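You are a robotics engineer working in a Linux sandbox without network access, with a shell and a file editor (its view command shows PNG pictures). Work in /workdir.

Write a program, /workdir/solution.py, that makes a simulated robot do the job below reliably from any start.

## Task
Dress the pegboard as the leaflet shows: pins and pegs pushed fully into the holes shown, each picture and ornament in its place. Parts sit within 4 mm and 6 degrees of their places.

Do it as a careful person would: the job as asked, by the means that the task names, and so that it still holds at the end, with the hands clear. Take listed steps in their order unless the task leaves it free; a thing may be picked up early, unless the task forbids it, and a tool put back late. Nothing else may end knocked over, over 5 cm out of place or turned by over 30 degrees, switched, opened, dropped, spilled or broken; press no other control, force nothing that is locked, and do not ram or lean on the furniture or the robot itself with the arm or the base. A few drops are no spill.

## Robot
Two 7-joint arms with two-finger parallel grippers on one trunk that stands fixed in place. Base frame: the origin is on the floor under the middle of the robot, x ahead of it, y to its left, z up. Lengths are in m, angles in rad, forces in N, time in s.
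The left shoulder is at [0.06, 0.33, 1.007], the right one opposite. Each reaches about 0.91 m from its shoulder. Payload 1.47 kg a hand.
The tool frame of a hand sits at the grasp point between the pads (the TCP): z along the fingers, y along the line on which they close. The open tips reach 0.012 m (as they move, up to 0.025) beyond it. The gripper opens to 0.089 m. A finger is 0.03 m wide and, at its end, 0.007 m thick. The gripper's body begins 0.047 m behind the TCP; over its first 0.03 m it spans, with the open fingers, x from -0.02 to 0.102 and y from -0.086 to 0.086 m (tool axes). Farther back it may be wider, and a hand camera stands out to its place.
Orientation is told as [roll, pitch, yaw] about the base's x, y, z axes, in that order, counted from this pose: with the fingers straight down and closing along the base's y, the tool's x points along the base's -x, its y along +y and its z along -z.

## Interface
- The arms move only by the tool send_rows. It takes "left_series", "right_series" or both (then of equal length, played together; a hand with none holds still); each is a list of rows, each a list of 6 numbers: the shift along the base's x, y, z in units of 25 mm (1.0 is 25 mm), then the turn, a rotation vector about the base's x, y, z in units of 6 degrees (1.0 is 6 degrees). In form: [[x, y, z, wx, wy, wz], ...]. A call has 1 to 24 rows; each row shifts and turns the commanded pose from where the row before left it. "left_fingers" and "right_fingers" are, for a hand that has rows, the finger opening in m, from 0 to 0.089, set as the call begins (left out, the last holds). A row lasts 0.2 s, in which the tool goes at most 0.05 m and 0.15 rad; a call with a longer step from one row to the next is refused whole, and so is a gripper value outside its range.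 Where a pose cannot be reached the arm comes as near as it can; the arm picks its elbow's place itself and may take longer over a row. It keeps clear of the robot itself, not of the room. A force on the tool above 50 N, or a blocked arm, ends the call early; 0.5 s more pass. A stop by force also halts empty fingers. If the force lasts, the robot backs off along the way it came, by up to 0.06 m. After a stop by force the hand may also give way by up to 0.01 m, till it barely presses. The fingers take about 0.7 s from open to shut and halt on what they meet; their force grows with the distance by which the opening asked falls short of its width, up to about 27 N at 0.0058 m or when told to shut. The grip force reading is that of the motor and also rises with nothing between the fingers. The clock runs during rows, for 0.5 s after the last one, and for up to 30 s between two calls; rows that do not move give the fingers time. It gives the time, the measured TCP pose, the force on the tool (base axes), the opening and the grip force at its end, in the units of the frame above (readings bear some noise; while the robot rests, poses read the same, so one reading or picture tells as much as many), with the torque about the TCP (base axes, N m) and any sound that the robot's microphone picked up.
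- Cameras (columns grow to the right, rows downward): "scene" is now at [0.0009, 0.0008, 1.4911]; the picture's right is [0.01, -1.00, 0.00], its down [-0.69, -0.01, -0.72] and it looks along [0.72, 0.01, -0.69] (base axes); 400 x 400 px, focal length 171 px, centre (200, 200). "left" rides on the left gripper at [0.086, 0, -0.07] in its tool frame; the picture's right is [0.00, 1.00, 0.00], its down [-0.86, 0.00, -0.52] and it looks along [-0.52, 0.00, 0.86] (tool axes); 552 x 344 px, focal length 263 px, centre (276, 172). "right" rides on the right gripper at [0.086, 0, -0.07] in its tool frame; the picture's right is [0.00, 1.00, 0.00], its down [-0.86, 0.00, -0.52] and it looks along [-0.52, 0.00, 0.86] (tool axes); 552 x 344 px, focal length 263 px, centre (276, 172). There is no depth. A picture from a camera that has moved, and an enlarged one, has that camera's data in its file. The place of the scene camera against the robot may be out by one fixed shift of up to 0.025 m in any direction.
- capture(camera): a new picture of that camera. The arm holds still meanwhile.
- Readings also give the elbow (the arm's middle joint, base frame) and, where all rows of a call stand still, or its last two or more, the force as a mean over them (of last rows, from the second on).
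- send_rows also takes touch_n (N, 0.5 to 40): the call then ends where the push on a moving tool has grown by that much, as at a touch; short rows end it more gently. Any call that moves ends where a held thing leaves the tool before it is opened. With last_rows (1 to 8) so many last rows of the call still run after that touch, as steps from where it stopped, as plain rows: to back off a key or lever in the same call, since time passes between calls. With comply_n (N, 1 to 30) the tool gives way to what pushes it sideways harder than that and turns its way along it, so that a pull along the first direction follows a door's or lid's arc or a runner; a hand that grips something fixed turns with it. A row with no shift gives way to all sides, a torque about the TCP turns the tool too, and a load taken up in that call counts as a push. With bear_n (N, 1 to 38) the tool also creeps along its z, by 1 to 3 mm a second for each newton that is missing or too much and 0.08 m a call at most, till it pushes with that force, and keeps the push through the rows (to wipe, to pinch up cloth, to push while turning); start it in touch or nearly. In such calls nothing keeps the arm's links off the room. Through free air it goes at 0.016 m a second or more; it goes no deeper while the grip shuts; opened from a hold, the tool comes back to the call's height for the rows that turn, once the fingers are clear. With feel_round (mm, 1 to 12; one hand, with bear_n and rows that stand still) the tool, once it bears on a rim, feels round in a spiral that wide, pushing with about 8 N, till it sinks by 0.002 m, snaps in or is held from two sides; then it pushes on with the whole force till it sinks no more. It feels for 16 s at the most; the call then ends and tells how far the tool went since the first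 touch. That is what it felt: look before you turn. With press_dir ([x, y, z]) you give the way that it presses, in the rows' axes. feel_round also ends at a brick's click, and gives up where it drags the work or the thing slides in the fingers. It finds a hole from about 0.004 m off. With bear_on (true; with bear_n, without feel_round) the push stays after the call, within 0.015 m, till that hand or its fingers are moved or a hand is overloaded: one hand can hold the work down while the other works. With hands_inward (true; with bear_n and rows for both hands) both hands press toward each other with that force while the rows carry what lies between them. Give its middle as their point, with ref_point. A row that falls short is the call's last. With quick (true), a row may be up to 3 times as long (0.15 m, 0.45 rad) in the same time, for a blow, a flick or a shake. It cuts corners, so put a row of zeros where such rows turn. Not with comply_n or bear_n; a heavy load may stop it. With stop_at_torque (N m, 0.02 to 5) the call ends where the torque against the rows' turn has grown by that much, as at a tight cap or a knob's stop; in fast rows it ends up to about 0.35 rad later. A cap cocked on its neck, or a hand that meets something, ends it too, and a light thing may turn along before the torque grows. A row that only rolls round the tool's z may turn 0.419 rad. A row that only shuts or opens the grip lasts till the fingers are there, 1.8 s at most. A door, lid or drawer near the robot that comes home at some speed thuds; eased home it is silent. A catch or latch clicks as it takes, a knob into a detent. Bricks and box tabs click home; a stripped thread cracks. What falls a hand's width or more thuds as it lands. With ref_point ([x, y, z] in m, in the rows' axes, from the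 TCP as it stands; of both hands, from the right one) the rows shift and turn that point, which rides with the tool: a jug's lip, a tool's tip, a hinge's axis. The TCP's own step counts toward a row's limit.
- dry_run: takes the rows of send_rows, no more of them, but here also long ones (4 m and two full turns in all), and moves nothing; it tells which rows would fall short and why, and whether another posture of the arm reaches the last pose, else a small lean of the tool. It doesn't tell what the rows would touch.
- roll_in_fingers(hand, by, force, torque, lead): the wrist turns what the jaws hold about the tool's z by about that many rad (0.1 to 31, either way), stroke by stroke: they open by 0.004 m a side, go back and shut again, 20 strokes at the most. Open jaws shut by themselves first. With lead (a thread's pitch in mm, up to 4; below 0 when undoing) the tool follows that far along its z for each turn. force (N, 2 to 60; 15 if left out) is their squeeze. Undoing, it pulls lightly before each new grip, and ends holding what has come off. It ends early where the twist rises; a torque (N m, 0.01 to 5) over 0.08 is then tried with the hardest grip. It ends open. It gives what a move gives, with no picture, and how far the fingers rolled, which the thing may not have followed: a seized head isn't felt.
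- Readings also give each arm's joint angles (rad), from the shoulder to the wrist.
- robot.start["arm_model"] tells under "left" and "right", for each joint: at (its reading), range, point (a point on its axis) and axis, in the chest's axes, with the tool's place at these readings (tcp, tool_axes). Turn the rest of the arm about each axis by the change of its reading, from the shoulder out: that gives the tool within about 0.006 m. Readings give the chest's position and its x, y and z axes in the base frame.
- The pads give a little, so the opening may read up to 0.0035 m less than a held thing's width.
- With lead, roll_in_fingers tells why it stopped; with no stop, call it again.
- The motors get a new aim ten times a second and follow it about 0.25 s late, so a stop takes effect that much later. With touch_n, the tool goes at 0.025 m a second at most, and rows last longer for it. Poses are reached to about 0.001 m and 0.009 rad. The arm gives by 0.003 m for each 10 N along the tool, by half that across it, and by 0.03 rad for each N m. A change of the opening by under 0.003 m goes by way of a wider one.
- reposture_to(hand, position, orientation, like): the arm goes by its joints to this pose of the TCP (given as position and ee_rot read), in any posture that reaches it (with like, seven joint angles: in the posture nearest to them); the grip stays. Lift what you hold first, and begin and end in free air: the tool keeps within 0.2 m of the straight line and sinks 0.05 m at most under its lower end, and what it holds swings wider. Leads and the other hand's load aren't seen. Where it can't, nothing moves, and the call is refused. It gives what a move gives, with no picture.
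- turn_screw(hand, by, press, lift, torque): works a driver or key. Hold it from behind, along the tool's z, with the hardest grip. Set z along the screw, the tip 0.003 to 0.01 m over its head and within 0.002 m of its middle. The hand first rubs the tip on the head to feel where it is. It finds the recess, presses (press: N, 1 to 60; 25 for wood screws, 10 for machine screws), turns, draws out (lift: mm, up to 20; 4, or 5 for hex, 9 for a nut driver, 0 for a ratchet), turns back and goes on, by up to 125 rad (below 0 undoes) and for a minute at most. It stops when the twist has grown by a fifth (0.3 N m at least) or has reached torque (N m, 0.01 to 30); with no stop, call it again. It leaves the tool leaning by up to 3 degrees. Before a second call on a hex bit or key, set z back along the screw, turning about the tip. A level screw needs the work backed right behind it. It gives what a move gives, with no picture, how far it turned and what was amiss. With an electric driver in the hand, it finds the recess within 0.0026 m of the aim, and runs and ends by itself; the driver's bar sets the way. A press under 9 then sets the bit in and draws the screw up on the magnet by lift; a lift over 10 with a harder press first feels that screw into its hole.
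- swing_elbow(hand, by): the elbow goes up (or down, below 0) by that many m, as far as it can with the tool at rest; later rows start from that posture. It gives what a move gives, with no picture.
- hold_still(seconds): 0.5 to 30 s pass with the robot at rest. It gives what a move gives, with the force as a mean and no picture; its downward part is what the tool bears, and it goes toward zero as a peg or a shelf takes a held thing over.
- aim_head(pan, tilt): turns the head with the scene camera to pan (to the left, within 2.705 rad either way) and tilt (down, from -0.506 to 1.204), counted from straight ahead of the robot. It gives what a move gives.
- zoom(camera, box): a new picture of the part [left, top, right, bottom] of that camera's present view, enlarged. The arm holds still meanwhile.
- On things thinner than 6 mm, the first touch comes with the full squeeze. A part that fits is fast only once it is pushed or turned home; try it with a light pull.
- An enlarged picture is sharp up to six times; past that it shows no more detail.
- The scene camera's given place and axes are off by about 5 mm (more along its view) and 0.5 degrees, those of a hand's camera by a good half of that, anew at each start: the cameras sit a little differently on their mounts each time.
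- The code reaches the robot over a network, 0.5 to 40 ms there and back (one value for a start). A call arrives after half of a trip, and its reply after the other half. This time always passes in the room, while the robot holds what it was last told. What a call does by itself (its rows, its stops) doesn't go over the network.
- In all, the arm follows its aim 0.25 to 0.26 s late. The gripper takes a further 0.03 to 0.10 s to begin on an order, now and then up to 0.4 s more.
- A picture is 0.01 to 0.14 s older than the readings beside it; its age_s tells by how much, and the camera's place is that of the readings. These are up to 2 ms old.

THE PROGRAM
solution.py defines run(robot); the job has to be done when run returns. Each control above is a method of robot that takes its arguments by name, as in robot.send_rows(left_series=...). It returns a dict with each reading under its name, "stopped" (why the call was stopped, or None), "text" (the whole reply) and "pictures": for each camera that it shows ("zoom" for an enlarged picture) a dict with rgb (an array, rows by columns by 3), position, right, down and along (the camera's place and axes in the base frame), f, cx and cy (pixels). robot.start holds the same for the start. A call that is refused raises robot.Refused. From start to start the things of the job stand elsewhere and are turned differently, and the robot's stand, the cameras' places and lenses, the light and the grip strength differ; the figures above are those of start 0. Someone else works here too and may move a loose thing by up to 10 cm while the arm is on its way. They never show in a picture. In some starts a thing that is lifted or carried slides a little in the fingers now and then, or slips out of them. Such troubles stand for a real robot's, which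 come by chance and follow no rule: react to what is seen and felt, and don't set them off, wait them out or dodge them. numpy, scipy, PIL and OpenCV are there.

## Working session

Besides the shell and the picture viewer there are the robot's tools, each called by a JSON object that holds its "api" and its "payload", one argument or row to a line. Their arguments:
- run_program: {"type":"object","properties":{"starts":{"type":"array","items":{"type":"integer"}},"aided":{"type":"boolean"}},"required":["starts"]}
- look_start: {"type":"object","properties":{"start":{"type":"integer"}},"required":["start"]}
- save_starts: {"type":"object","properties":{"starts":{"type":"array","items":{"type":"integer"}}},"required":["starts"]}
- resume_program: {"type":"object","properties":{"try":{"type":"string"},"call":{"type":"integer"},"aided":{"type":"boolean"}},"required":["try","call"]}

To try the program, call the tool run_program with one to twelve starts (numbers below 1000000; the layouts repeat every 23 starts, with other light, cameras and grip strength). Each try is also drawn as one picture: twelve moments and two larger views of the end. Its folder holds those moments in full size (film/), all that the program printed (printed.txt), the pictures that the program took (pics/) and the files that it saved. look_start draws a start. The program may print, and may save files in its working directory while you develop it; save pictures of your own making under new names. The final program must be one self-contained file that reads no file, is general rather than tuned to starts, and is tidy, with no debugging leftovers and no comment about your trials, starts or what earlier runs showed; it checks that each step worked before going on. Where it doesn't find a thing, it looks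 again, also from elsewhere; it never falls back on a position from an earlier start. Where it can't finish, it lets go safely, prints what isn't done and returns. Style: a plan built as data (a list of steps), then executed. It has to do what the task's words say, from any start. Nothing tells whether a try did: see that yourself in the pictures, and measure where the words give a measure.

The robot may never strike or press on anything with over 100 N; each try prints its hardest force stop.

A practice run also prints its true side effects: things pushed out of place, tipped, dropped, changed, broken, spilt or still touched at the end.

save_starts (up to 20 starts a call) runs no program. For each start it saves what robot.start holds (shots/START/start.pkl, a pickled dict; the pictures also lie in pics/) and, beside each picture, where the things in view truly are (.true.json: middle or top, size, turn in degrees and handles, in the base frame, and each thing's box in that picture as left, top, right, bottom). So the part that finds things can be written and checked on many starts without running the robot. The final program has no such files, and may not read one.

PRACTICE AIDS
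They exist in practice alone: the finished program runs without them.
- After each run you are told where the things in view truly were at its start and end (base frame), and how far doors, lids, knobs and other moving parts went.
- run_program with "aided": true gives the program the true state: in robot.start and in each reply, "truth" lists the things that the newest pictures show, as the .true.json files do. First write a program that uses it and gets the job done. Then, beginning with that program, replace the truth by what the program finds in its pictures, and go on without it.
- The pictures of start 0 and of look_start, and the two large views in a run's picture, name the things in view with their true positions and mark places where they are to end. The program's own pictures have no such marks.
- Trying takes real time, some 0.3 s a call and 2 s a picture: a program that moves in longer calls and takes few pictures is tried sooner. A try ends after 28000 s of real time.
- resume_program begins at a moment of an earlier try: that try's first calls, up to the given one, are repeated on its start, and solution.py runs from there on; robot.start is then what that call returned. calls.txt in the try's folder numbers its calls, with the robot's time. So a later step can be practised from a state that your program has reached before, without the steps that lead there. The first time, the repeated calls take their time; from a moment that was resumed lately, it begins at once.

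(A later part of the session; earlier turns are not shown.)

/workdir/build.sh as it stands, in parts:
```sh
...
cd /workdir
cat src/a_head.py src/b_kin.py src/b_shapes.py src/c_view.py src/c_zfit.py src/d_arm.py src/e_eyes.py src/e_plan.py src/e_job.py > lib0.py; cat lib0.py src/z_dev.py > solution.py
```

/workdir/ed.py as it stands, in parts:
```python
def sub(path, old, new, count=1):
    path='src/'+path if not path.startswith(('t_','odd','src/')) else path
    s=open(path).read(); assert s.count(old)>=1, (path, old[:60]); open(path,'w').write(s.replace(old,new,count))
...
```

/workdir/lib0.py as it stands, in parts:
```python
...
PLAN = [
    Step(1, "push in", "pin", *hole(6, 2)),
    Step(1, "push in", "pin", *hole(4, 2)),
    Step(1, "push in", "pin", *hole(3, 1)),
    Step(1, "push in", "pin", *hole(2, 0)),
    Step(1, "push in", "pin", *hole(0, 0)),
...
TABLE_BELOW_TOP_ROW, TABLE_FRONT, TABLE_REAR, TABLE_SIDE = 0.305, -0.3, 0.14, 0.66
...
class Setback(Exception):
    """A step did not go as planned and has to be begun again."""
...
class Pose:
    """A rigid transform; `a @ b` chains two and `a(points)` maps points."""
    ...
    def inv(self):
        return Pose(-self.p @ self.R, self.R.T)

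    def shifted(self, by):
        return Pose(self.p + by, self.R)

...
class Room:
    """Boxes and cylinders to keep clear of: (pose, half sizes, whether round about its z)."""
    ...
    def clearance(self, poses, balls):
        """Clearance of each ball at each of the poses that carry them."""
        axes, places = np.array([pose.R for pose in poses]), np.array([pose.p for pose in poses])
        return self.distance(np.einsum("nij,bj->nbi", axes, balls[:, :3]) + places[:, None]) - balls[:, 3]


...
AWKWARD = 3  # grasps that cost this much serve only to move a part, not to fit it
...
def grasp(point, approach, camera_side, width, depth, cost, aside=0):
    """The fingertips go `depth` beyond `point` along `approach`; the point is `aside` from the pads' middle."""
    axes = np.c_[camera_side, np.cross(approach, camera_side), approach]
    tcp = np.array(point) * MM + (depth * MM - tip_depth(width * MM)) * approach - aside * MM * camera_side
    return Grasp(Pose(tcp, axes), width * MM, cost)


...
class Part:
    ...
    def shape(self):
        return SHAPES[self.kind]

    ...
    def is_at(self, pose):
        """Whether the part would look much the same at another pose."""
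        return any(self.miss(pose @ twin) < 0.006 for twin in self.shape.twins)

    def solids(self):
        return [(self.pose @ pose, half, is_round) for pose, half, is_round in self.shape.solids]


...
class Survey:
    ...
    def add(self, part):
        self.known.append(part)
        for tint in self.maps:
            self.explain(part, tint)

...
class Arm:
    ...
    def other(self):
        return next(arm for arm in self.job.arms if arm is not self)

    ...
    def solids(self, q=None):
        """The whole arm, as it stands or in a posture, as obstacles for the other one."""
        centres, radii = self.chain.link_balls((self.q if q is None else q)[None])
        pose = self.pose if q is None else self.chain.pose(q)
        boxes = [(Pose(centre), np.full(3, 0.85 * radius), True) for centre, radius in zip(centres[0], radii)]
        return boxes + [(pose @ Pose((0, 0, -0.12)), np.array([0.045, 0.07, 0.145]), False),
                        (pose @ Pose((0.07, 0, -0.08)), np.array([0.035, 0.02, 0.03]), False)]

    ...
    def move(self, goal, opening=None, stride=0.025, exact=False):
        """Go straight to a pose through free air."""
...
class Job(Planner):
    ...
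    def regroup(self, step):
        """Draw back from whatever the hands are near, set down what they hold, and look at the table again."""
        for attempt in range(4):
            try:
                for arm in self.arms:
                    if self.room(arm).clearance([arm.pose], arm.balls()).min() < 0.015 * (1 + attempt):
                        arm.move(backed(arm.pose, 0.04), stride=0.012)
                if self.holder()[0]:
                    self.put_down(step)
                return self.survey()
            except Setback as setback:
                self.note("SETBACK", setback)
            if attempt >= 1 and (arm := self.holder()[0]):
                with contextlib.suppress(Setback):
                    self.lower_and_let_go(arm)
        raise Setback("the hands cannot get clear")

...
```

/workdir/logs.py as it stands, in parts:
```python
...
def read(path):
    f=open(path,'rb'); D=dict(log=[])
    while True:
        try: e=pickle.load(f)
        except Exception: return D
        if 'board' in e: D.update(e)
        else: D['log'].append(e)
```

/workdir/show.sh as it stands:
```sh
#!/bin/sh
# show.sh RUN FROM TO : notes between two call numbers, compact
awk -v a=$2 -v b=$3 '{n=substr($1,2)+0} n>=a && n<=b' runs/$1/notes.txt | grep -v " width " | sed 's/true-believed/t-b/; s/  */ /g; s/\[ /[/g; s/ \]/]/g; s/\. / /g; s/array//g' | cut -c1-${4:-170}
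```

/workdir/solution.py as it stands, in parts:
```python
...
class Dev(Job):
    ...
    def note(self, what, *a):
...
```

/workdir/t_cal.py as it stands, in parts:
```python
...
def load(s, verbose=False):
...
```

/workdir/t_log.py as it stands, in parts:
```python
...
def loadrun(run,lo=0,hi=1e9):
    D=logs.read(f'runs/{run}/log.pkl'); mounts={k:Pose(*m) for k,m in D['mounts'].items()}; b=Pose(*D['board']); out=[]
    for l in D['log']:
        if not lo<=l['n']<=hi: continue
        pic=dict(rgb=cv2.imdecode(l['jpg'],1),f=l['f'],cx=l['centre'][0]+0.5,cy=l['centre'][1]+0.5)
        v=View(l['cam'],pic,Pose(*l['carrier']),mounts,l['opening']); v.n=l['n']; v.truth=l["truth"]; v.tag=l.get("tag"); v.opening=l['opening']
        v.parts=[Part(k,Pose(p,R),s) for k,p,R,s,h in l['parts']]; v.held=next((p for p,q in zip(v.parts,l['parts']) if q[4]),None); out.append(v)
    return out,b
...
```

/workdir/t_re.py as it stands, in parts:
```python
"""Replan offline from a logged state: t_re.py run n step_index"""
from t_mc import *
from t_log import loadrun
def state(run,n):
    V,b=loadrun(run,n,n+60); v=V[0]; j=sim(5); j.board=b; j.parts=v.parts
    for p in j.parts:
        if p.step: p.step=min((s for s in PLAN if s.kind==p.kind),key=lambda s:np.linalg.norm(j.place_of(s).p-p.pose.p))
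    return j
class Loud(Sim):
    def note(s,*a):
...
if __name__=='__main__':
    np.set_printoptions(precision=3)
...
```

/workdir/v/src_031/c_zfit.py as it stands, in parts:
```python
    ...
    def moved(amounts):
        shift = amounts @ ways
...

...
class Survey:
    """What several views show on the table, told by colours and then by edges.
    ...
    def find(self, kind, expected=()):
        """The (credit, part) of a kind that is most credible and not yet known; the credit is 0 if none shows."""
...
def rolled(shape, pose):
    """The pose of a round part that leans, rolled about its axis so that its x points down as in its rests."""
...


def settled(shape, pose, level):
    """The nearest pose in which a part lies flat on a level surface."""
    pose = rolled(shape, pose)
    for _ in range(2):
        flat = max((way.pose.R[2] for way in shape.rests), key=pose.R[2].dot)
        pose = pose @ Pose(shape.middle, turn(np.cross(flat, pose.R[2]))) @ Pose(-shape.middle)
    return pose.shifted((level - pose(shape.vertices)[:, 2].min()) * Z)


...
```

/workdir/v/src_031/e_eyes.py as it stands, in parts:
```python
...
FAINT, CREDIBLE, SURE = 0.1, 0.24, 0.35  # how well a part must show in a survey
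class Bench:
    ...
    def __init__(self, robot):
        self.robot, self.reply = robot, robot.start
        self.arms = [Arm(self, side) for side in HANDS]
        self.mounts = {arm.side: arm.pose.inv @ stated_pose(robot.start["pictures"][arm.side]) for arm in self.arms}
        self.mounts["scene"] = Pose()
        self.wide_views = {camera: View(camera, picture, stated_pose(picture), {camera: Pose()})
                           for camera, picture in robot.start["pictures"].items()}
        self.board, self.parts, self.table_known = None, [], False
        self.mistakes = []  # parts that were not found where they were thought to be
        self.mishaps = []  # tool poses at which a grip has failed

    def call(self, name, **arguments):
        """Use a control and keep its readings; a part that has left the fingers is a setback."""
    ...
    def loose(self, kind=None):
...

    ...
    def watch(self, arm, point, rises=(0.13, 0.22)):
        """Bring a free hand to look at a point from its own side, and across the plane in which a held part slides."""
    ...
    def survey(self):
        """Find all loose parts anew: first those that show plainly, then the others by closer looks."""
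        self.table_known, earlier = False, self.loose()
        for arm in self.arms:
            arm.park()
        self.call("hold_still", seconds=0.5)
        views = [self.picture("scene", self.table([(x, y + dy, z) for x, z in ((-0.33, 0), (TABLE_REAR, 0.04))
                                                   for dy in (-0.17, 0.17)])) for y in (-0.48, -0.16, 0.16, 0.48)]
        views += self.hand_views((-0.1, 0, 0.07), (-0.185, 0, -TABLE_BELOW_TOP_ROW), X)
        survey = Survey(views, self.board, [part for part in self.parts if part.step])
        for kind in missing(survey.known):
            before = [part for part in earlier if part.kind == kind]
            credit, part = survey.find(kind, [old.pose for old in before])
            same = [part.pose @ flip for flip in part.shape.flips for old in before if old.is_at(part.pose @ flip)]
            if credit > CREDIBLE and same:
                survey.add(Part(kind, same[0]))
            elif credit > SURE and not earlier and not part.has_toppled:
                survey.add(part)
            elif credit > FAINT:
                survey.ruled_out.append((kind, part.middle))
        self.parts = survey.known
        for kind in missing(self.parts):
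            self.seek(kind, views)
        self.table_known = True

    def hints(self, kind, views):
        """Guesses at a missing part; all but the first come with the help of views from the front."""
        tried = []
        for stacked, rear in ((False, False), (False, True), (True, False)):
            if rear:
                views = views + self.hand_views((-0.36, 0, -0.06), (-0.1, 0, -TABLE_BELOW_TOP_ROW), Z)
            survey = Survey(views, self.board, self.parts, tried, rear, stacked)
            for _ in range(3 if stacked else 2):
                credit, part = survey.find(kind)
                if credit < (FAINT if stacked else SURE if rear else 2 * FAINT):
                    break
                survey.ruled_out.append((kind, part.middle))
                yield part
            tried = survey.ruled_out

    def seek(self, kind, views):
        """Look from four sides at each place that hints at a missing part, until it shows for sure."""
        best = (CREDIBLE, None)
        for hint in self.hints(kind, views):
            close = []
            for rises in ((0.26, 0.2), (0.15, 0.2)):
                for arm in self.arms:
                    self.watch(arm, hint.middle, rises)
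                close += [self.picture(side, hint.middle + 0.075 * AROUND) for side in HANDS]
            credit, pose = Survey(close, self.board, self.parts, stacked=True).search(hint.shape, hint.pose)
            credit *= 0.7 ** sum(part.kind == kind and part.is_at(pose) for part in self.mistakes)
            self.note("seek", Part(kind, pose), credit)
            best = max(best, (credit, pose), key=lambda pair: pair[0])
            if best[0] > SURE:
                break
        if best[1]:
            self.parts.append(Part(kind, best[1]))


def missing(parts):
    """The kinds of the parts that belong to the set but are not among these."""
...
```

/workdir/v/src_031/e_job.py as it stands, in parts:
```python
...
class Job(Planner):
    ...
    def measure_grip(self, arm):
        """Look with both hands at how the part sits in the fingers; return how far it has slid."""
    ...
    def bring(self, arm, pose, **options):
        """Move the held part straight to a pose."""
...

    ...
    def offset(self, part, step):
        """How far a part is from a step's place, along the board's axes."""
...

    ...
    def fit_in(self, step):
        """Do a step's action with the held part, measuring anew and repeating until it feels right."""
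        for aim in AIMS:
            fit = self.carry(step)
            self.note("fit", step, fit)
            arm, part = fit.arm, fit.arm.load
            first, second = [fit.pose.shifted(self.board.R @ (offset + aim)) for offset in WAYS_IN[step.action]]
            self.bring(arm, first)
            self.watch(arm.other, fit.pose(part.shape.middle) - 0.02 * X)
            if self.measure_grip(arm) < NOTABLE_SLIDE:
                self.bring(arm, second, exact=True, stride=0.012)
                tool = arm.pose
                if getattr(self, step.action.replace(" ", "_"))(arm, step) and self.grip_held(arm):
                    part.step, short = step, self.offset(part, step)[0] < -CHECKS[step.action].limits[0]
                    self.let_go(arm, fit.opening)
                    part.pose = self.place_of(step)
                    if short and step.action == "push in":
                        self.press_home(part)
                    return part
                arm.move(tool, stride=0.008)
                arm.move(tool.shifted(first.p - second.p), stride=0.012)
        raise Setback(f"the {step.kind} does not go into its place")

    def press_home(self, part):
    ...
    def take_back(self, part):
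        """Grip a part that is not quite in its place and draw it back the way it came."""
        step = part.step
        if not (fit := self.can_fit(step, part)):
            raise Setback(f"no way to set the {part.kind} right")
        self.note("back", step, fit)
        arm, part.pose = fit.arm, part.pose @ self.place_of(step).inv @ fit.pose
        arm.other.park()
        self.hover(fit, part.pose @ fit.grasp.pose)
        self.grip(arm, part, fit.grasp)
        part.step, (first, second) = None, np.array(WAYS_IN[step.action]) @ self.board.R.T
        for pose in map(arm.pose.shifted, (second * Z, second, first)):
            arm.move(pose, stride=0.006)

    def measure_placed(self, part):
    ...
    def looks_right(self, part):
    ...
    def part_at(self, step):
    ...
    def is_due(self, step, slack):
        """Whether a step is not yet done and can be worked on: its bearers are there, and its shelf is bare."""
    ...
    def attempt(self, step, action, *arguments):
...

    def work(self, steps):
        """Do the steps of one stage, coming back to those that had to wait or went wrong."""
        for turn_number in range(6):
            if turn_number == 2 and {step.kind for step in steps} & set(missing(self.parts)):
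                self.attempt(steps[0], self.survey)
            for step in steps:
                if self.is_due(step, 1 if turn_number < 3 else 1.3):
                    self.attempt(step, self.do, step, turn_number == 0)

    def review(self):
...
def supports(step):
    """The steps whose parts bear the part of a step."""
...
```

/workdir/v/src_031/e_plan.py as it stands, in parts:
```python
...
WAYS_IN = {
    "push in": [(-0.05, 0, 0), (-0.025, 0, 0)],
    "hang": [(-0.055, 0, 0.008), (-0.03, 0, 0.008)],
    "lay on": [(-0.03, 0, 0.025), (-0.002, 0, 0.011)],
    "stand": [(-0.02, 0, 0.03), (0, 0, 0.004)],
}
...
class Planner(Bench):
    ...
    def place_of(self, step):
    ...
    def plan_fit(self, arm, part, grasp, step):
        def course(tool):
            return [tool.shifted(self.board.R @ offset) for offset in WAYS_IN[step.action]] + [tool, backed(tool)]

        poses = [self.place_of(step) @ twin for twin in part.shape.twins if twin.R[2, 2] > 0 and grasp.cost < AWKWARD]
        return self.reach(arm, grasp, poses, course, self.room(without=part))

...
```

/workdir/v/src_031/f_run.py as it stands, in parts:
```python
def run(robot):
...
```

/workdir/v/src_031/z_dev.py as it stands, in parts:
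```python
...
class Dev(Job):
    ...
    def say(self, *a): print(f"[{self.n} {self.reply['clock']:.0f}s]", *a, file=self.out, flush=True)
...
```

```bash
cd /workdir && export OMP_NUM_THREADS=1 && cat > /tmp/e1.py <<'E'
from ed import *
J='src/e_job.py'
sub(J,'''                self.bring(arm, second, exact=True, stride=0.012)
                tool = arm.pose
''','''                self.bring(arm, second, exact=True, stride=0.012)
''')
sub(J,'''                arm.move(tool, stride=0.008)
                arm.move(tool.shifted(first.p - second.p), stride=0.012)
        raise Setback(f"the {step.kind} does not go into its place")
''','''                self.draw_back(arm, step)
        raise Setback(f"the {step.kind} does not go into its place")

    def draw_back(self, arm, step):
        """Take the held part back the way it came; a ring is first centred on its pin, which has to stay."""
        first, second = np.array(WAYS_IN[step.action])
        way, pin = np.array([second * Z, second, first]), step.action == "hang" and self.part_at(*supports(step))
        if pin:
            self.watch(arm.other, arm.load.middle - 0.02 * X)
            self.measure_grip(arm)
            way -= self.offset(arm.load, step) * (0, 1, 1)
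        for pose in map(arm.pose.shifted, way @ self.board.R.T):
            arm.move(pose, stride=0.006)
        if pin and not self.looks_right(pin):
            raise Setback(f"the pin for the {step.kind} has moved")
''')
sub(J,'''        part.step, (first, second) = None, np.array(WAYS_IN[step.action]) @ self.board.R.T
        for pose in map(arm.pose.shifted, (second * Z, second, first)):
            arm.move(pose, stride=0.006)
''','''        part.step = None
        self.draw_back(arm, step)
''')
sub(J,'''                if self.is_due(step, 1 if turn_number < 3 else 1.3):
                    self.attempt(step, self.do, step, turn_number == 0)
''','''                slack = 1 if turn_number < 3 else 1.3
                if turn_number and self.is_due(step, slack) and (self.part_at(step) or self.loose(step.kind)):
                    self.mend_supports(step)
                if self.is_due(step, slack):
                    self.attempt(step, self.do, step, turn_number == 0)
''')
sub(J,'''    def work(self, steps):
''','''    def mend_supports(self, step):
        """Look at the parts that are to bear a step's part, and put back those that have moved."""
        for support in supports(step):
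            self.attempt(support, self.look_again, self.part_at(support))
            for _ in range(2):
                if self.is_due(support, 1.3):
                    self.attempt(support, self.do, support, False)

    def work(self, steps):
''')
P='src/e_plan.py'
sub(P,'''        poses = [self.place_of(step) @ twin for twin in part.shape.twins if twin.R[2, 2] > 0 and grasp.cost < AWKWARD]
''','''        place, things = self.place_of(step), [thing for thing in self.loose() if thing is not part]
        way = [place.shifted(self.board.R @ offset) for offset in [*WAYS_IN[step.action], (0, 0, 0)]]
        if any(Room(thing.solids()).clearance(way, part.shape.balls).min() < -0.002 for thing in things):
            return None
        poses = [place @ twin for twin in part.shape.twins if twin.R[2, 2] > 0 and grasp.cost < AWKWARD]
''')
F='src/c_zfit.py'
sub(F,'''    pose = rolled(shape, pose)
    for _ in range(2):
        flat = max((way.pose.R[2] for way in shape.rests), key=pose.R[2].dot)
''','''    pose = rolled(shape, pose)
    ups = [side * way.pose.R[2] for way in shape.rests for side in ((1,) if shape.is_round else (1, -1))]
    for _ in range(2):
        flat = max(ups, key=pose.R[2].dot)
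''')
E_='src/e_eyes.py'
sub(E_,'''        for kind in missing(self.parts):
            self.seek(kind, views)
''','''        for kind in missing(self.parts):
            if self.searches_in_vain[kind] < 4:
                self.seek(kind, views, [old for old in earlier if old.kind == kind and not self.is_known(old)])
''')
sub(E_,'''    def hints(self, kind, views):
''','''    def is_known(self, part):
        return any(other.kind == part.kind and other.is_at(part.pose) for other in self.parts)

    def hints(self, kind, views):
''')
sub(E_,'''    def seek(self, kind, views):
        """Look from four sides at each place that hints at a missing part, until it shows for sure."""
        best = (CREDIBLE, None)
        for hint in self.hints(kind, views):
''','''    def seek(self, kind, views, last_seen):
        """Look from four sides at each place that hints at a missing part, until it shows for sure."""
        best, hints = (CREDIBLE, None), self.hints(kind, views)
        for hint in itertools.chain(itertools.islice(hints, 1), last_seen, hints):
''')
sub(E_,'''        if best[1]:
            self.parts.append(Part(kind, best[1]))
''','''        if best[1]:
            self.parts.append(Part(kind, best[1]))
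        else:
            self.searches_in_vain[kind] += 1
''')
sub(E_,'''        self.mishaps = []  # tool poses at which a grip has failed
''','''        self.mishaps = []  # tool poses at which a grip has failed
        self.searches_in_vain = Counter()
''')
E
python /tmp/e1.py && ./build.sh && cat src/z_dev.py && cat t_sim.py t_all.py && cat > t_q.py <<'E'
from t_log import *
V,b=loadrun('031_start21',1606,1626)
parts=V[-1].parts
old=[p for p in parts if p.kind=='shelf' and not p.step][0]
known=[p for p in parts if p is not old]
held=loadrun('031_start21',1599,1599)[0][0].held
old.pose=settled(old.shape,held.pose,(b@Pose((0,0,-TABLE_BELOW_TOP_ROW))).p[2])
print(old.pose.R.round(2),b.inv(old.middle))
S=Survey(V,b,known)
c,p=S.find('shelf',[old.pose]); print(c,np.round((p.middle-old.middle)*1000,1))
E
python t_q.py
```

```text
import pickle, traceback, time as _time
np.set_printoptions(precision=1, suppress=True, linewidth=200)
ONLY = None
NAMES = {'peg': 'shelf peg', 'shelf': 'oak shelf', 'pin': 'picture pin', 'jar': 'urn'}
class Dev(Job):
    def __init__(self, robot):
        self.logf = open('log.pkl', 'wb'); self.out = open('notes.txt', 'w'); self.truth = []; self.n = 0; self.last = 0
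        outer = self
        class Spy:
            def __getattr__(s, name):
                a = getattr(robot, name)
                if not callable(a) or name == 'Refused': return a
                def f(**k):
                    r = a(**k); outer.n += 1
                    if name in ('capture', 'zoom'): outer.truth = (r.get('truth') or []) + (outer.truth if outer.last == outer.n - 1 else []); outer.last = outer.n
                    if r.get('stopped'): 'as much as was asked' in r['stopped'] or outer.say('  stop', name, r['stopped'][:110], r['left_position'], r['right_position'])
                    if 'ound' in r['text'] or 'hear' in r['text']: outer.say('  sound', [l for l in r['text'].split('\n') if 'ound' in l or 'hear' in l][0][:150])
                    return r
                return f
        super().__init__(Spy())
    def say(self, *a): print(f"[{self.n} {self.reply['clock']:.0f}s]", *a, file=self.out, flush=True)
    def picture(self, camera, points=None):
        v = super().picture(camera, points)
        arm = next((a for a in self.arms if a.side == camera), None)
        self.dump(dict(n=self.n, cam=camera, jpg=cv2.imencode('.png', v.rgb)[1], f=v.f, centre=v.centre, carrier=(v.carrier.p, v.carrier.R), opening=arm.opening if arm else None,
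                             truth=self.truth, parts=[(p.kind, p.pose.p, p.pose.R, bool(p.step), bool(arm and p is arm.load)) for p in self.parts]))
        return v
    def true(self, part):
        c = [t for t in self.truth if NAMES.get(part.kind, part.kind) in t['name']]
        if not c: return 'no truth'
        t = min(c, key=lambda t: np.linalg.norm(t['centre'] - part.middle))
        return f"true-believed {(t['centre'] - part.middle + (part.kind == 'candle') * 0.0025 * part.pose.R[:, 2]) * 1000} yaw {t['yaw']} tilt {t['tilt']}"
    def note(self, what, *a):
        if what in ('plan', 'shift', 'drag', 'fit', 'meet', 'back'):
            s = a[0]
            self.say(what.upper() if what in ('plan', 'shift', 'drag', 'back') else '  ' + what, s.kind, round(s.y, 3), round(s.z, 3), *[f"| {p.arm.side} cost {p.grasp.cost:.1f}+{p.cost:.1f} open {p.opening*1000:.0f} z{(p.pose @ p.grasp.pose).R[:, 2]} x{(p.pose @ p.grasp.pose).R[:, 0]}" for p in a[1:]])
        elif what in ('pick', 'placed'):
            part, pose, share = a; new = Part(part.kind, pose)
            self.say(' ', what, part.kind, (new.middle - (self.place_of(part.step)(part.shape.middle) if part.step else part.middle)) * 1000, 'share', share and round(share, 2), self.true(new))
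        elif what == 'grip':
            old, new, share = a; part = next(x.load for x in self.arms if x.load); m = part.shape.middle
            self.say('  grip', (new(m) - old(m)) * 1000, np.degrees(turn_of(new.R @ old.R.T)), share and round(share, 2), self.true(Part(part.kind, next(x.pose for x in self.arms if x.load) @ new)))
        elif what == 'seek': self.say('SEEK', a[0].kind, round(a[1], 2), 'z', a[0].pose.R[:, 2], self.true(a[0]))
        elif what == 'SETBACK': self.say(what, *a); print(what, *a)
        elif a and isinstance(a[0], Arm):
            arm = a[0]; self.say(' ', what, 'off', (arm.load.pose.p - self.place_of(self.step).p) * 1000 if arm.load else '', 'F', arm.reading('wrist_force'), 'w', round(arm.opening * 1000, 1))
        else: self.say(' ', what, *[round(x * 1000, 1) if isinstance(x, float) else x for x in a])
    def do(self, step, *a):
        self.step = step
        return super().do(step, *a)
    def look_again(self, part):
        self.say('AGAIN', part.kind); return super().look_again(part)
    def survey(self):
        super().survey(); self.say('SURVEY missing', dict(STOCK - Counter(p.kind for p in self.parts)))
    def review(self):
        self.say('REVIEW'); super().review()
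    def dump(self, entry): pickle.dump(entry, self.logf); self.logf.flush()
    def find_board(self):
        super().find_board()
        self.dump(dict(board=(self.board.p, self.board.R), mounts={k: (m.p, m.R) for k, m in self.mounts.items()}))

def run(robot):
    j = Dev(robot)
    try:
        j.dress()
        print('not done:', [s.kind for s in j.undone()])
        j.finish()
        j.picture('scene', j.board([[0, -0.24, -0.25], [0, 0.24, 0.04]]))
    except Exception:
        j.say(traceback.format_exc()); print(traceback.format_exc()[-600:])

"""Kinematic dry run of the whole job: no pictures, no contact."""
from t_plan import *
import lib0, collections
class Fake:
    Refused=RuntimeError
    def __init__(s,start): s.start=start
class Sim(Job):
    def note(s,*a):
        if a[0] in('shift','drag','meet'): s.tags.append(a[0].upper()+':'+a[1].kind)
    def setq(s,arm,q):
        P=arm.chain.pose(q); r=s.reply
        r[arm.side+'_joint angles']=q; r[arm.side+'_position']=P.p; r[arm.side+'_ee_rot']=to_angles(P.R)
    def call(s,name,**k):
        s.reply=dict(s.reply,stopped=None); s.calls[name]+=1
        if name=='reposture_to':
            arm=s.arms[HANDS.index(k['hand'])]; s.dist+=abs(np.array(k['like'])-arm.q).max(); s.setq(arm,np.array(k['like']))
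        for arm in s.arms:
            if arm.side+'_series' in k:
                P=arm.pose; L=[]
                for r in np.array(k[arm.side+'_series'])*([0.025]*3+[np.radians(6)]*3): P=Pose(P.p+r[:3],turn(r[3:])@P.R); L.append(P)
                t=arm.chain.follow(arm.q,L)
                if t is None: raise Setback('follow failed')
                s.setq(arm,t[-1]); s.reply[arm.side+'_position']=P.p; s.reply[arm.side+'_ee_rot']=to_angles(P.R)
                if arm.side+'_fingers' in k: s.reply[arm.side+'_grip_width']=k[arm.side+'_fingers'] or s.w
            if arm.load: arm.load.pose=arm.pose@arm.grip
        return s.reply
    def picture(s,*a,**k): return None
    def close_ups(s,*a,**k): return None
    def watch(s,arm,p,*a):
        super().watch(arm,p,*a); c=arm.pose@CAMERA_MOUNT
        if unit(p-c.p)@c.R[:,2]<0.98: s.tags.append('NOWATCH')
    def put_down(s,step,put=None):
        part=s.holder()[0].load; super().put_down(step,put)
        part.pose=part.pose.shifted((s.table.p[2]-part.pose(part.shape.vertices)[:,2].min())*Z)
    def survey(s):
        for a in s.arms: a.park()
    def grip(s,arm,part,grasp): s.w=grasp.width; super().grip(arm,part,grasp)
    def hover(s,reach,tool): s.w=0; super().hover(reach,tool)
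    def drag(s,part,reach,shift): super().drag(part,reach,shift); part.pose=part.pose.shifted(shift)
    def push_in(s,arm,step): arm.move(arm.pose.shifted(-s.board.R@s.offset(arm.load,step))); return True
    hang=lay_on=stand=push_in
_r=Arm.route
def route(s,goal,room,careful):
    over_table=careful; t=time.time(); r=_r(s,goal,room,over_table); s.job.rt=max(getattr(s.job,'rt',0),time.time()-t)
    if r is None: s.job.tags.append(f'noroute{over_table:d}')
    elif len(r)>6: s.job.tags.append(f'via{len(r)}')
    return r
Arm.route=route
lib0.measure=lib0.fit_edges=lambda shape,pose,*a:(pose,1.0)
def sim(s):
    o=offline(s); j=Sim(Fake(o.robot.start)); j.board=o.board; j.parts=o.parts; j.table_known=True; j.tags=[]; j.calls=collections.Counter(); j.dist=0; j.w=0
    for a in j.arms: a.park()
    return j
if __name__=='__main__':
  for s in map(int,sys.argv[1:]):
    j=sim(s); t0=time.time()
    for _, stage in itertools.groupby(PLAN, key=lambda step: step.stage):
        stage=list(stage)
        for attempt in range(2):
            for step in stage:
                if any(p.step is step for p in j.parts): continue
                try: j.do(step,attempt==0)
                except Setback as e:
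                    j.tags.append(f'[{step.kind}: {e}]')
                    if hasattr(j,'fail'): pickle.dump(j.fail,open(f'v/fail{s}_{len(j.tags)}.pkl','wb')); del j.fail
                    part=next((a.load for a in j.arms if a.load),None) or next(iter(j.loose(step.kind)),None)
                    if part: part.step=step; part.pose=j.place_of(step)
                    for a in j.arms:
                        a.load=None; j.setq(a,np.array(j.robot.start[a.side+'_joint angles']))
    j.review()
    print(s,f'{time.time()-t0:.0f}s',dict(j.calls),round(j.dist),round(j.rt,1),*j.tags,flush=True)
"""Dry run from the first survey of logged runs: t_all.py run..."""
from t_re import *
def whole(j):
    for _, stage in itertools.groupby(PLAN, key=lambda step: step.stage):
        stage=list(stage)
        for a in range(2):
            for step in stage:
                if any(p.step is step for p in j.parts): continue
                try: j.do(step,a==0)
                except Setback as e:
                    j.tags.append(f'[{step.kind}: {e}]'); part=next((x.load for x in j.arms if x.load),None) or next(iter(j.loose(step.kind)),None)
                    if part: part.step=step; part.pose=j.place_of(step)
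                    for x in j.arms: x.load=None; j.setq(x,np.array(j.robot.start[x.side+'_joint angles']))
    j.review()
for run in sys.argv[1:]:
    n=int(next(l for l in open(f'runs/{run}/notes.txt') if 'SURVEY' in l).split()[0][1:])
    j=state(run,n+1); t0=time.time(); whole(j); print(run,f'{time.time()-t0:.0f}s',dict(j.calls),*j.tags,flush=True)Traceback (most recent call last):
  File "/workdir/t_q.py", line 7, in <module>
    old.pose=settled(old.shape,held.pose,(b@Pose((0,0,-TABLE_BELOW_TOP_ROW))).p[2])
                               ^^^^^^^^^
AttributeError: 'NoneType' object has no attribute 'pose'
```

```bash
cd /workdir && export OMP_NUM_THREADS=1 && sed -i "s/loadrun('031_start21',1599,1599)/loadrun('031_start21',1598,1598)/" t_q.py && python t_q.py; nproc; ls runs | tail -14; (for r in 027_start12 027_start13 027_start14 027_start15 027_start16 031_start17 031_start18 031_start19 031_start20 031_start21 031_start22; do echo $r; done | xargs -P 4 -n 1 python t_all.py 2>&1 | cut -c1-260)
```

```text
[[-0. -0.  1.]
 [ 0. -1. -0.]
 [ 1.  0. -0.]] [-0.2001  0.06   -0.277 ]
0.36016184672613744 [ 1.2 -0.6  0. ]
1
027_start12
027_start13
027_start14
027_start15
027_start16
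028_start16
029_start16
030_start5
031_start17
031_start18
031_start19
031_start20
031_start21
031_start22
027_start12 66s {'reposture_to': 158, 'send_rows': 264} MEET:shelf DRAG:shelf MEET:shelf
027_start13 78s {'reposture_to': 178, 'send_rows': 275} SHIFT:poppy MEET:shelf DRAG:shelf MEET:shelf
027_start14 89s {'reposture_to': 170, 'send_rows': 280} SHIFT:poppy MEET:shelf MEET:shelf SHIFT:jar
031_start17 52s {'reposture_to': 152, 'send_rows': 261} MEET:shelf MEET:shelf
027_start15 151s {'reposture_to': 181, 'send_rows': 305} SHIFT:candle SHIFT:pin SHIFT:poppy MEET:shelf MEET:shelf SHIFT:jar
027_start16 100s {'reposture_to': 176, 'send_rows': 275} SHIFT:pin MEET:shelf DRAG:shelf MEET:shelf
031_start18 102s {'reposture_to': 171, 'send_rows': 280} SHIFT:poppy MEET:shelf MEET:shelf SHIFT:jar
031_start20 43s {'reposture_to': 164, 'send_rows': 261} MEET:shelf MEET:shelf
031_start19 67s {'reposture_to': 169, 'send_rows': 267} MEET:shelf DRAG:shelf MEET:shelf
031_start21 42s {'reposture_to': 162, 'send_rows': 264} MEET:shelf DRAG:shelf MEET:shelf
031_start22 40s {'reposture_to': 169, 'send_rows': 280} SHIFT:poppy MEET:shelf MEET:shelf SHIFT:jar noroute1
```

```bash
cd /workdir && cat > src/x_pins.py <<'E'

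del PLAN[10:]
class Pins(Dev):
    done = set()
    def once(self, *key):
        new = key not in self.done; self.done.add(key); return new
    def grip_held(self, arm):
        ok = super().grip_held(arm); k = arm.load.kind
        if k in ('pear', 'fern', 'boat') and self.once('held', k):
            self.say('FORCED', k)
            if k == 'fern': arm.move(arm.pose.shifted(self.board.R @ (-0.012, 0, 0)), stride=0.006); arm.move(arm.pose.shifted(0.008 * Z)); arm.move(arm.pose.shifted(self.board.R @ (0.003, 0, 0)))
            if k == 'boat': arm.move(arm.pose.shifted(self.board.R @ (-0.045, 0, 0)), stride=0.006)
            return False
        return ok
    def is_due(self, step, slack):
        if step.kind == 'house' and self.part_at(step) and ('back',) not in self.done: return True
        return super().is_due(step, slack)
    def take_back(self, part):
        self.once('back'); super().take_back(part)
Dev = Pins
E
cat lib0.py src/z_dev.py src/x_pins.py | sed 's/super().__init__(Spy())/Job.__init__(self, Spy())/' > solution.py
```

```text
(no output)
```

{"api": "run_program", "payload": {
  "starts": [21]
}}

```text
start 21: the program ran to its end; ended at 1169 s after 747 calls; force stops 0; side effects: none; picture: runs/032_start21/film.png
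truly, at the start (base frame, m): black shelf peg middle [0.612, -0.213, 0.794], turned -90.0 degrees; black shelf peg middle [0.612, -0.261, 0.794], turned -90.0 degrees; black shelf peg middle [0.612, -0.309, 0.794], turned -90.0 degrees; black shelf peg middle [0.612, -0.357, 0.794], turned -90.0 degrees; little oak shelf middle [0.563, -0.053, 0.749], turned -90.0 degrees; little oak shelf middle [0.715, -0.021, 0.749], turned -96.0 degrees; brass picture pin middle [0.664, -0.409, 0.766], turned 68.0 degrees; black-framed fern miniature middle [0.594, 0.372, 0.748], turned -97.0 degrees; brass picture pin middle [0.719, -0.248, 0.766], turned -25.0 degrees; gold-framed house miniature middle [0.589, 0.185, 0.748], turned -95.0 degrees; brass picture pin middle [0.652, -0.09, 0.766], turned 34.0 degrees; white-framed pear miniature middle [0.614, 0.09, 0.748], turned -83.0 degrees; brass picture pin middle [0.517, -0.342, 0.766], turned 70.0 degrees; red-framed boat miniature middle [0.614, 0.463, 0.748], turned -87.0 degrees; brass picture pin middle [0.66, -0.368, 0.766], turned 160.0 degrees; green-framed poppy miniature middle [0.612, 0.291, 0.748], turned -89.0 degrees
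truly, at the end (base frame, m): black shelf peg middle [0.612, -0.261, 0.794], turned -90.0 degrees; black shelf peg middle [0.612, -0.309, 0.794], turned -90.0 degrees; black shelf peg middle [0.612, -0.357, 0.794], turned -90.0 degrees; little oak shelf middle [0.563, -0.053, 0.749], turned -90.0 degrees; little oak shelf middle [0.715, -0.021, 0.749], turned -96.0 degrees; brass picture pin middle [0.8, -0.034, 0.904], turned -80.0 degrees; black-framed fern miniature middle [0.796, 0.224, 1.0], turned -91.0 degrees; brass picture pin middle [0.8, 0.095, 1.044], turned 90.0 degrees; gold-framed house miniature middle [0.797, 0.097, 1.0], turned -90.0 degrees; brass picture pin middle [0.8, 0.03, 0.974], turned 90.0 degrees; white-framed pear miniature middle [0.796, 0.03, 0.943], turned -90.0 degrees; brass picture pin middle [0.8, -0.165, 0.904], turned -89.0 degrees; red-framed boat miniature middle [0.796, -0.035, 0.86], turned -90.0 degrees; brass picture pin middle [0.8, 0.225, 1.044], turned -77.0 degrees; green-framed poppy miniature middle [0.796, -0.165, 0.86], turned -90.0 degrees; little blue vase middle [0.712, 0.397, 0.77], turned 79.0 degrees
SETBACK the pin for the fern has moved
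SETBACK the pin for the boat has moved
SETBACK the poppy slipped out of the fingers
not done: []
```

```bash
cd /workdir && ./show.sh 032_start21 240 760 150 | grep -v " fit \|threaded\|lowered" | head -90
```

```text
[243 346s] pick pear [0.7 -0 0.] share 0.73 no truth
[258 367s] grip [-1.3 0 0.5] [-0 1.3 -0.] 0.67 no truth
[265 375s] held 64.0
[265 375s] FORCED pear
[268 376s] grip [0.2 -0 -0.3] [-0 0.3 -0.] 0.64 no truth
[273 382s] placed pin [-0.1 -0.1 -0.9] share 0.81 no truth
[278 385s] grip [-0.4 0 0.6] [0 -0.3 -0.] 0.67 no truth
[285 394s] held 65.3
[289 398s] placed pear [0.6 0.3 0.1] share 0.64 no truth
[289 398s] PLAN house 0.065 0.0 | left cost 0.0+0.6 open 76 z[0 -0 -1.] x[1 -0.1 0.]
[295 410s] pick house [0.1 0.5 0.] share 0.59 no truth
[310 436s] grip [-0.7 0 1.5] [0 3.7 0.] 0.63 no truth
[312 436s] grip [-0.8 -0 1.6] [0 3.7 -0.] 0.65 no truth
[316 447s] grip [0.2 -0 -0.5] [-0 0.2 -0.] 0.58 no truth
[322 454s] held 60.7
[327 459s] placed house [0.6 0.1 -0.2] share 0.66 no truth
[327 459s] PLAN fern 0.195 0.0 | left cost 1.2+0.8 open 68 z[-0.3 0 -1.] x[0.9 -0.1 -0.3]
[334 471s] pick fern [0.3 -0.1 0.] share 0.69 no truth
[350 494s] grip [-0.3 0 0.3] [-0 0.7 0.] 0.53 no truth
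[352 494s] grip [-0.2 0 0.3] [0 0.6 0.] 0.55 no truth
[359 513s] held 57.2
[359 513s] FORCED fern
[365 518s] grip [-0.3 0 0.4] [-0 -0.1 0.] 0.56 no truth
[370 524s] placed pin [-3.6 -0.3 -0.8] share 0.87 no truth
[370 524s] SETBACK the pin for the fern has moved
[376 536s] grip [0.2 0 -0.4] [-0 -0.2 0.] 0.5 no truth
[378 536s] grip [0.4 0 -0.3] [0 -0.2 -0.] 0.53 no truth
[406 586s] SURVEY missing {}
[406 586s] PLAN boat -0.065 -0.14 | left cost 0.0+0.3 open 76 z[0 0 -1.] x[1 0.1 0.]
[410 603s] pick boat [0.5 -0.3 0.] share 0.74 no truth
[425 625s] grip [-1.6 0 2.2] [-0 5.1 -0.] 0.56 no truth
[427 625s] grip [-1.5 -0 2.2] [-0 5 -0.] 0.61 no truth
[431 639s] grip [0.1 0 -0.4] [0 0.2 -0.] 0.56 no truth
[438 648s] held 59.2
[438 648s] FORCED boat
[444 659s] grip [0.3 0 0.1] [0 -0 0.] 0.64 no truth
[449 665s] placed pin [-4.3 0.8 -1.] share 0.85 no truth
[449 665s] SETBACK the pin for the boat has moved
[456 679s] grip [-0 0 -0.] [0 -0.3 -0.] 0.56 no truth
[484 718s] SURVEY missing {}
[484 718s] PLAN poppy -0.195 -0.14 | left cost 1.4+0.6 open 76 z[-0.1 -0 -1.] x[-1 -0 0.1]
[488 743s] pick poppy [-0.2 -0.2 0.] share 0.66 no truth
[497 754s] stop send_rows stopped in row 7 (left hand): the held thing left the tool; the commanded pose is now the measured one [0.6185, 0.2906, 0.82
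[497 756s] SETBACK the poppy slipped out of the fingers
[529 819s] SEEK poppy 0.48 z [1 0 0.] no truth
[529 819s] SURVEY missing {}
[529 819s] AGAIN pin
[535 839s] placed pin [-0.8 0.6 -0.5] share 0.82 no truth
[535 839s] BACK house 0.065 0.0 | left cost 0.0+1.1 open 76 z[1 -0 0.] x[0 0 1.]
[551 868s] grip [-0.3 -0 1.] [0 -0.4 0.] 0.66 no truth
[556 873s] placed pin [-0.9 0.5 -0.4] share 0.79 no truth
[560 876s] grip [0.5 0 -0.8] [-0 0.5 0.] 0.59 no truth
[567 885s] held 67.0
[571 890s] placed house [0.9 1.8 -0.4] share 0.63 no truth
[571 890s] AGAIN pin
[578 907s] placed pin [-3.3 -0.2 -0.8] share 0.88 no truth
[584 923s] pressed off F [-2.2 0.5 0.9] w 0.0
[588 929s] placed pin [-0.6 0 -0.6] share 0.85 no truth
[588 929s] PLAN fern 0.195 0.0 | left cost 0.4+0.6 open 76 z[0.1 -0 -1.] x[1 -0 0.1]
[593 940s] pick fern [-0.4 0.1 0.] share 0.72 no truth
[609 966s] grip [-0.5 -0 0.6] [-0 0.7 -0.] 0.57 no truth
[616 975s] held 58.3
[620 979s] placed fern [0.9 -0.4 -0.6] share 0.66 no truth
[620 979s] AGAIN pin
[626 997s] placed pin [-4.5 0.7 -1.1] share 0.86 no truth
[633 1014s] pressed off F [-1 -0.2 0.7] w 0.1
[637 1019s] placed pin [-0.4 0.4 -0.8] share 0.81 no truth
[637 1019s] PLAN boat -0.065 -0.14 | left cost 0.0+0.5 open 76 z[0 0 -1.] x[1 0 0.]
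[643 1030s] pick boat [0.2 -0.2 0.] share 0.67 no truth
[659 1052s] grip [-0.8 -0 0.5] [-0 0.6 0.] 0.62 no truth
[666 1062s] held 59.2
[670 1066s] placed boat [1.1 0.4 -0.1] share 0.64 no truth
[670 1066s] AGAIN pin
[677 1085s] placed pin [-0.1 0.1 -0.9] share 0.74 no truth
[677 1085s] PLAN poppy -0.195 -0.14 | left cost 1.4+0.7 open 76 z[-0.1 -0 -1.] x[-1 -0 0.1]
[684 1098s] pick poppy [-0.1 -0.5 0.] share 0.67 no truth
[702 1120s] grip [0.6 -0 -0.6] [-0 -0.3 -0.] 0.59 no truth
[709 1129s] held 61.8
[713 1133s] placed poppy [1 0.3 0.] share 0.63 no truth
[713 1133s] REVIEW
[720 1148s] placed house [1.3 1.7 -0.1] share 0.61 no truth
[722 1148s] placed pear [0.4 0.6 -0.3] share 0.65 no truth
[724 1148s] placed pin [-0.5 0.5 -0.8] share 0.82 no truth
[726 1148s] placed pin [-0.4 -0.1 -1.] share 0.8 no truth
[728 1148s] placed pin [-0.5 -0 -0.7] share 0.86 no truth
[730 1148s] placed fern [0.5 -0.2 -0.4] share 0.57 no truth
[736 1162s] placed pin [0.2 0.7 -0.8] share 0.82 no truth
[738 1162s] placed pin [-0.4 2.2 -0.3] share 0.77 no truth
[740 1162s] placed boat [0.7 2 -0.1] share 0.61 no truth
[742 1162s] placed poppy [0.7 1.2 0.2] share 0.52 no truth
```

```bash
cd /workdir && cp -r src v/src_032 && cat src/f_run.py && grep -n "note(" lib0.py | cut -c1-140 && cat > final.py <<'E'
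"""Build the final solution.py: the library without its notes, and run()."""
import re, subprocess
subprocess.run(['./build.sh'], check=True)
s = open('lib0.py').read()
s = s.replace('self.note("SETBACK", setback)', 'print(f"Setback: {setback}.")')
s = re.sub(r'^ *self\.note\(.*\)\n', '', s, flags=re.M)
s = s.rstrip('\n') + '\n\n\n' + open('src/f_run.py').read().strip('\n') + '\n'
s = re.sub(r'\n{4,}', '\n\n\n', s)
assert 'note' not in s
open('solution.py', 'w').write(s)
compile(s, 'solution.py', 'exec')
E
python final.py && wc solution.py && awk 'length>120 {print FILENAME": "FNR": "length}' solution.py; python -m pyflakes solution.py 2>&1 | head
```

```text
def run(robot):
    job = Job(robot)
    try:
        job.dress()
    except Setback as setback:
        print(f"Giving up: {setback}.")
    finally:
        job.finish()
        for step in job.undone():
            print(f"Not done: {step.action} the {step.kind} at {step.y:+.3f} m left, {step.z:+.3f} m up on the board.")
1546:            self.note("seek", Part(kind, pose), credit)
1852:        self.note("pick", part, pose, share)
1857:            self.note("pick", part, pose, share)
1874:        self.note("width", width, grasp.width)
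1894:        self.note("grip", arm.pose.inv @ part.pose, arm.pose.inv @ pose, share)
1901:            self.note("grip", arm.pose.inv @ part.pose, arm.pose.inv @ pose, share)
1911:        self.note("held", share / 10)
1961:        self.note("dragged", arm)
1975:                self.note("plan", step, plan[1])
1981:                self.note("shift", step._replace(kind=plan[0].kind), plan[1])
1985:                self.note("drag", step, plan[1])
2000:        self.note("entered", arm)
2003:            self.note("pushed", arm)
2008:        self.note("threaded", arm)
2012:        self.note("lowered", arm)
2017:        self.note("lowered", arm)
2021:        self.note("pushed", arm)
2026:        self.note("lowered", arm)
2046:            self.note("meet", step, *meeting)
2054:            self.note("fit", step, fit)
2095:        self.note("pressed", arm)
2105:        self.note("back", step, fit)
2118:        self.note("placed", part, pose, share)
2174:                self.note("SETBACK", setback)
2189:            self.note("SETBACK", setback)
  2249  14172 116914 solution.py
solution.py: 190: 126
solution.py: 191: 123
solution.py: 461: 127
solution.py: 473: 122
solution.py: 941: 130
solution.py: 953: 124
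solution.py: 985: 128
solution.py: 986: 126
solution.py: 997: 126
solution.py: 1012: 123
solution.py: 1031: 128
solution.py: 1092: 126
solution.py: 1216: 127
solution.py: 1459: 121
solution.py: 1463: 121
solution.py: 1464: 123
solution.py: 1711: 122
solution.py: 1759: 121
solution.py: 2124: 122
solution.py: 2196: 127
python3.13: No module named pyflakes
```

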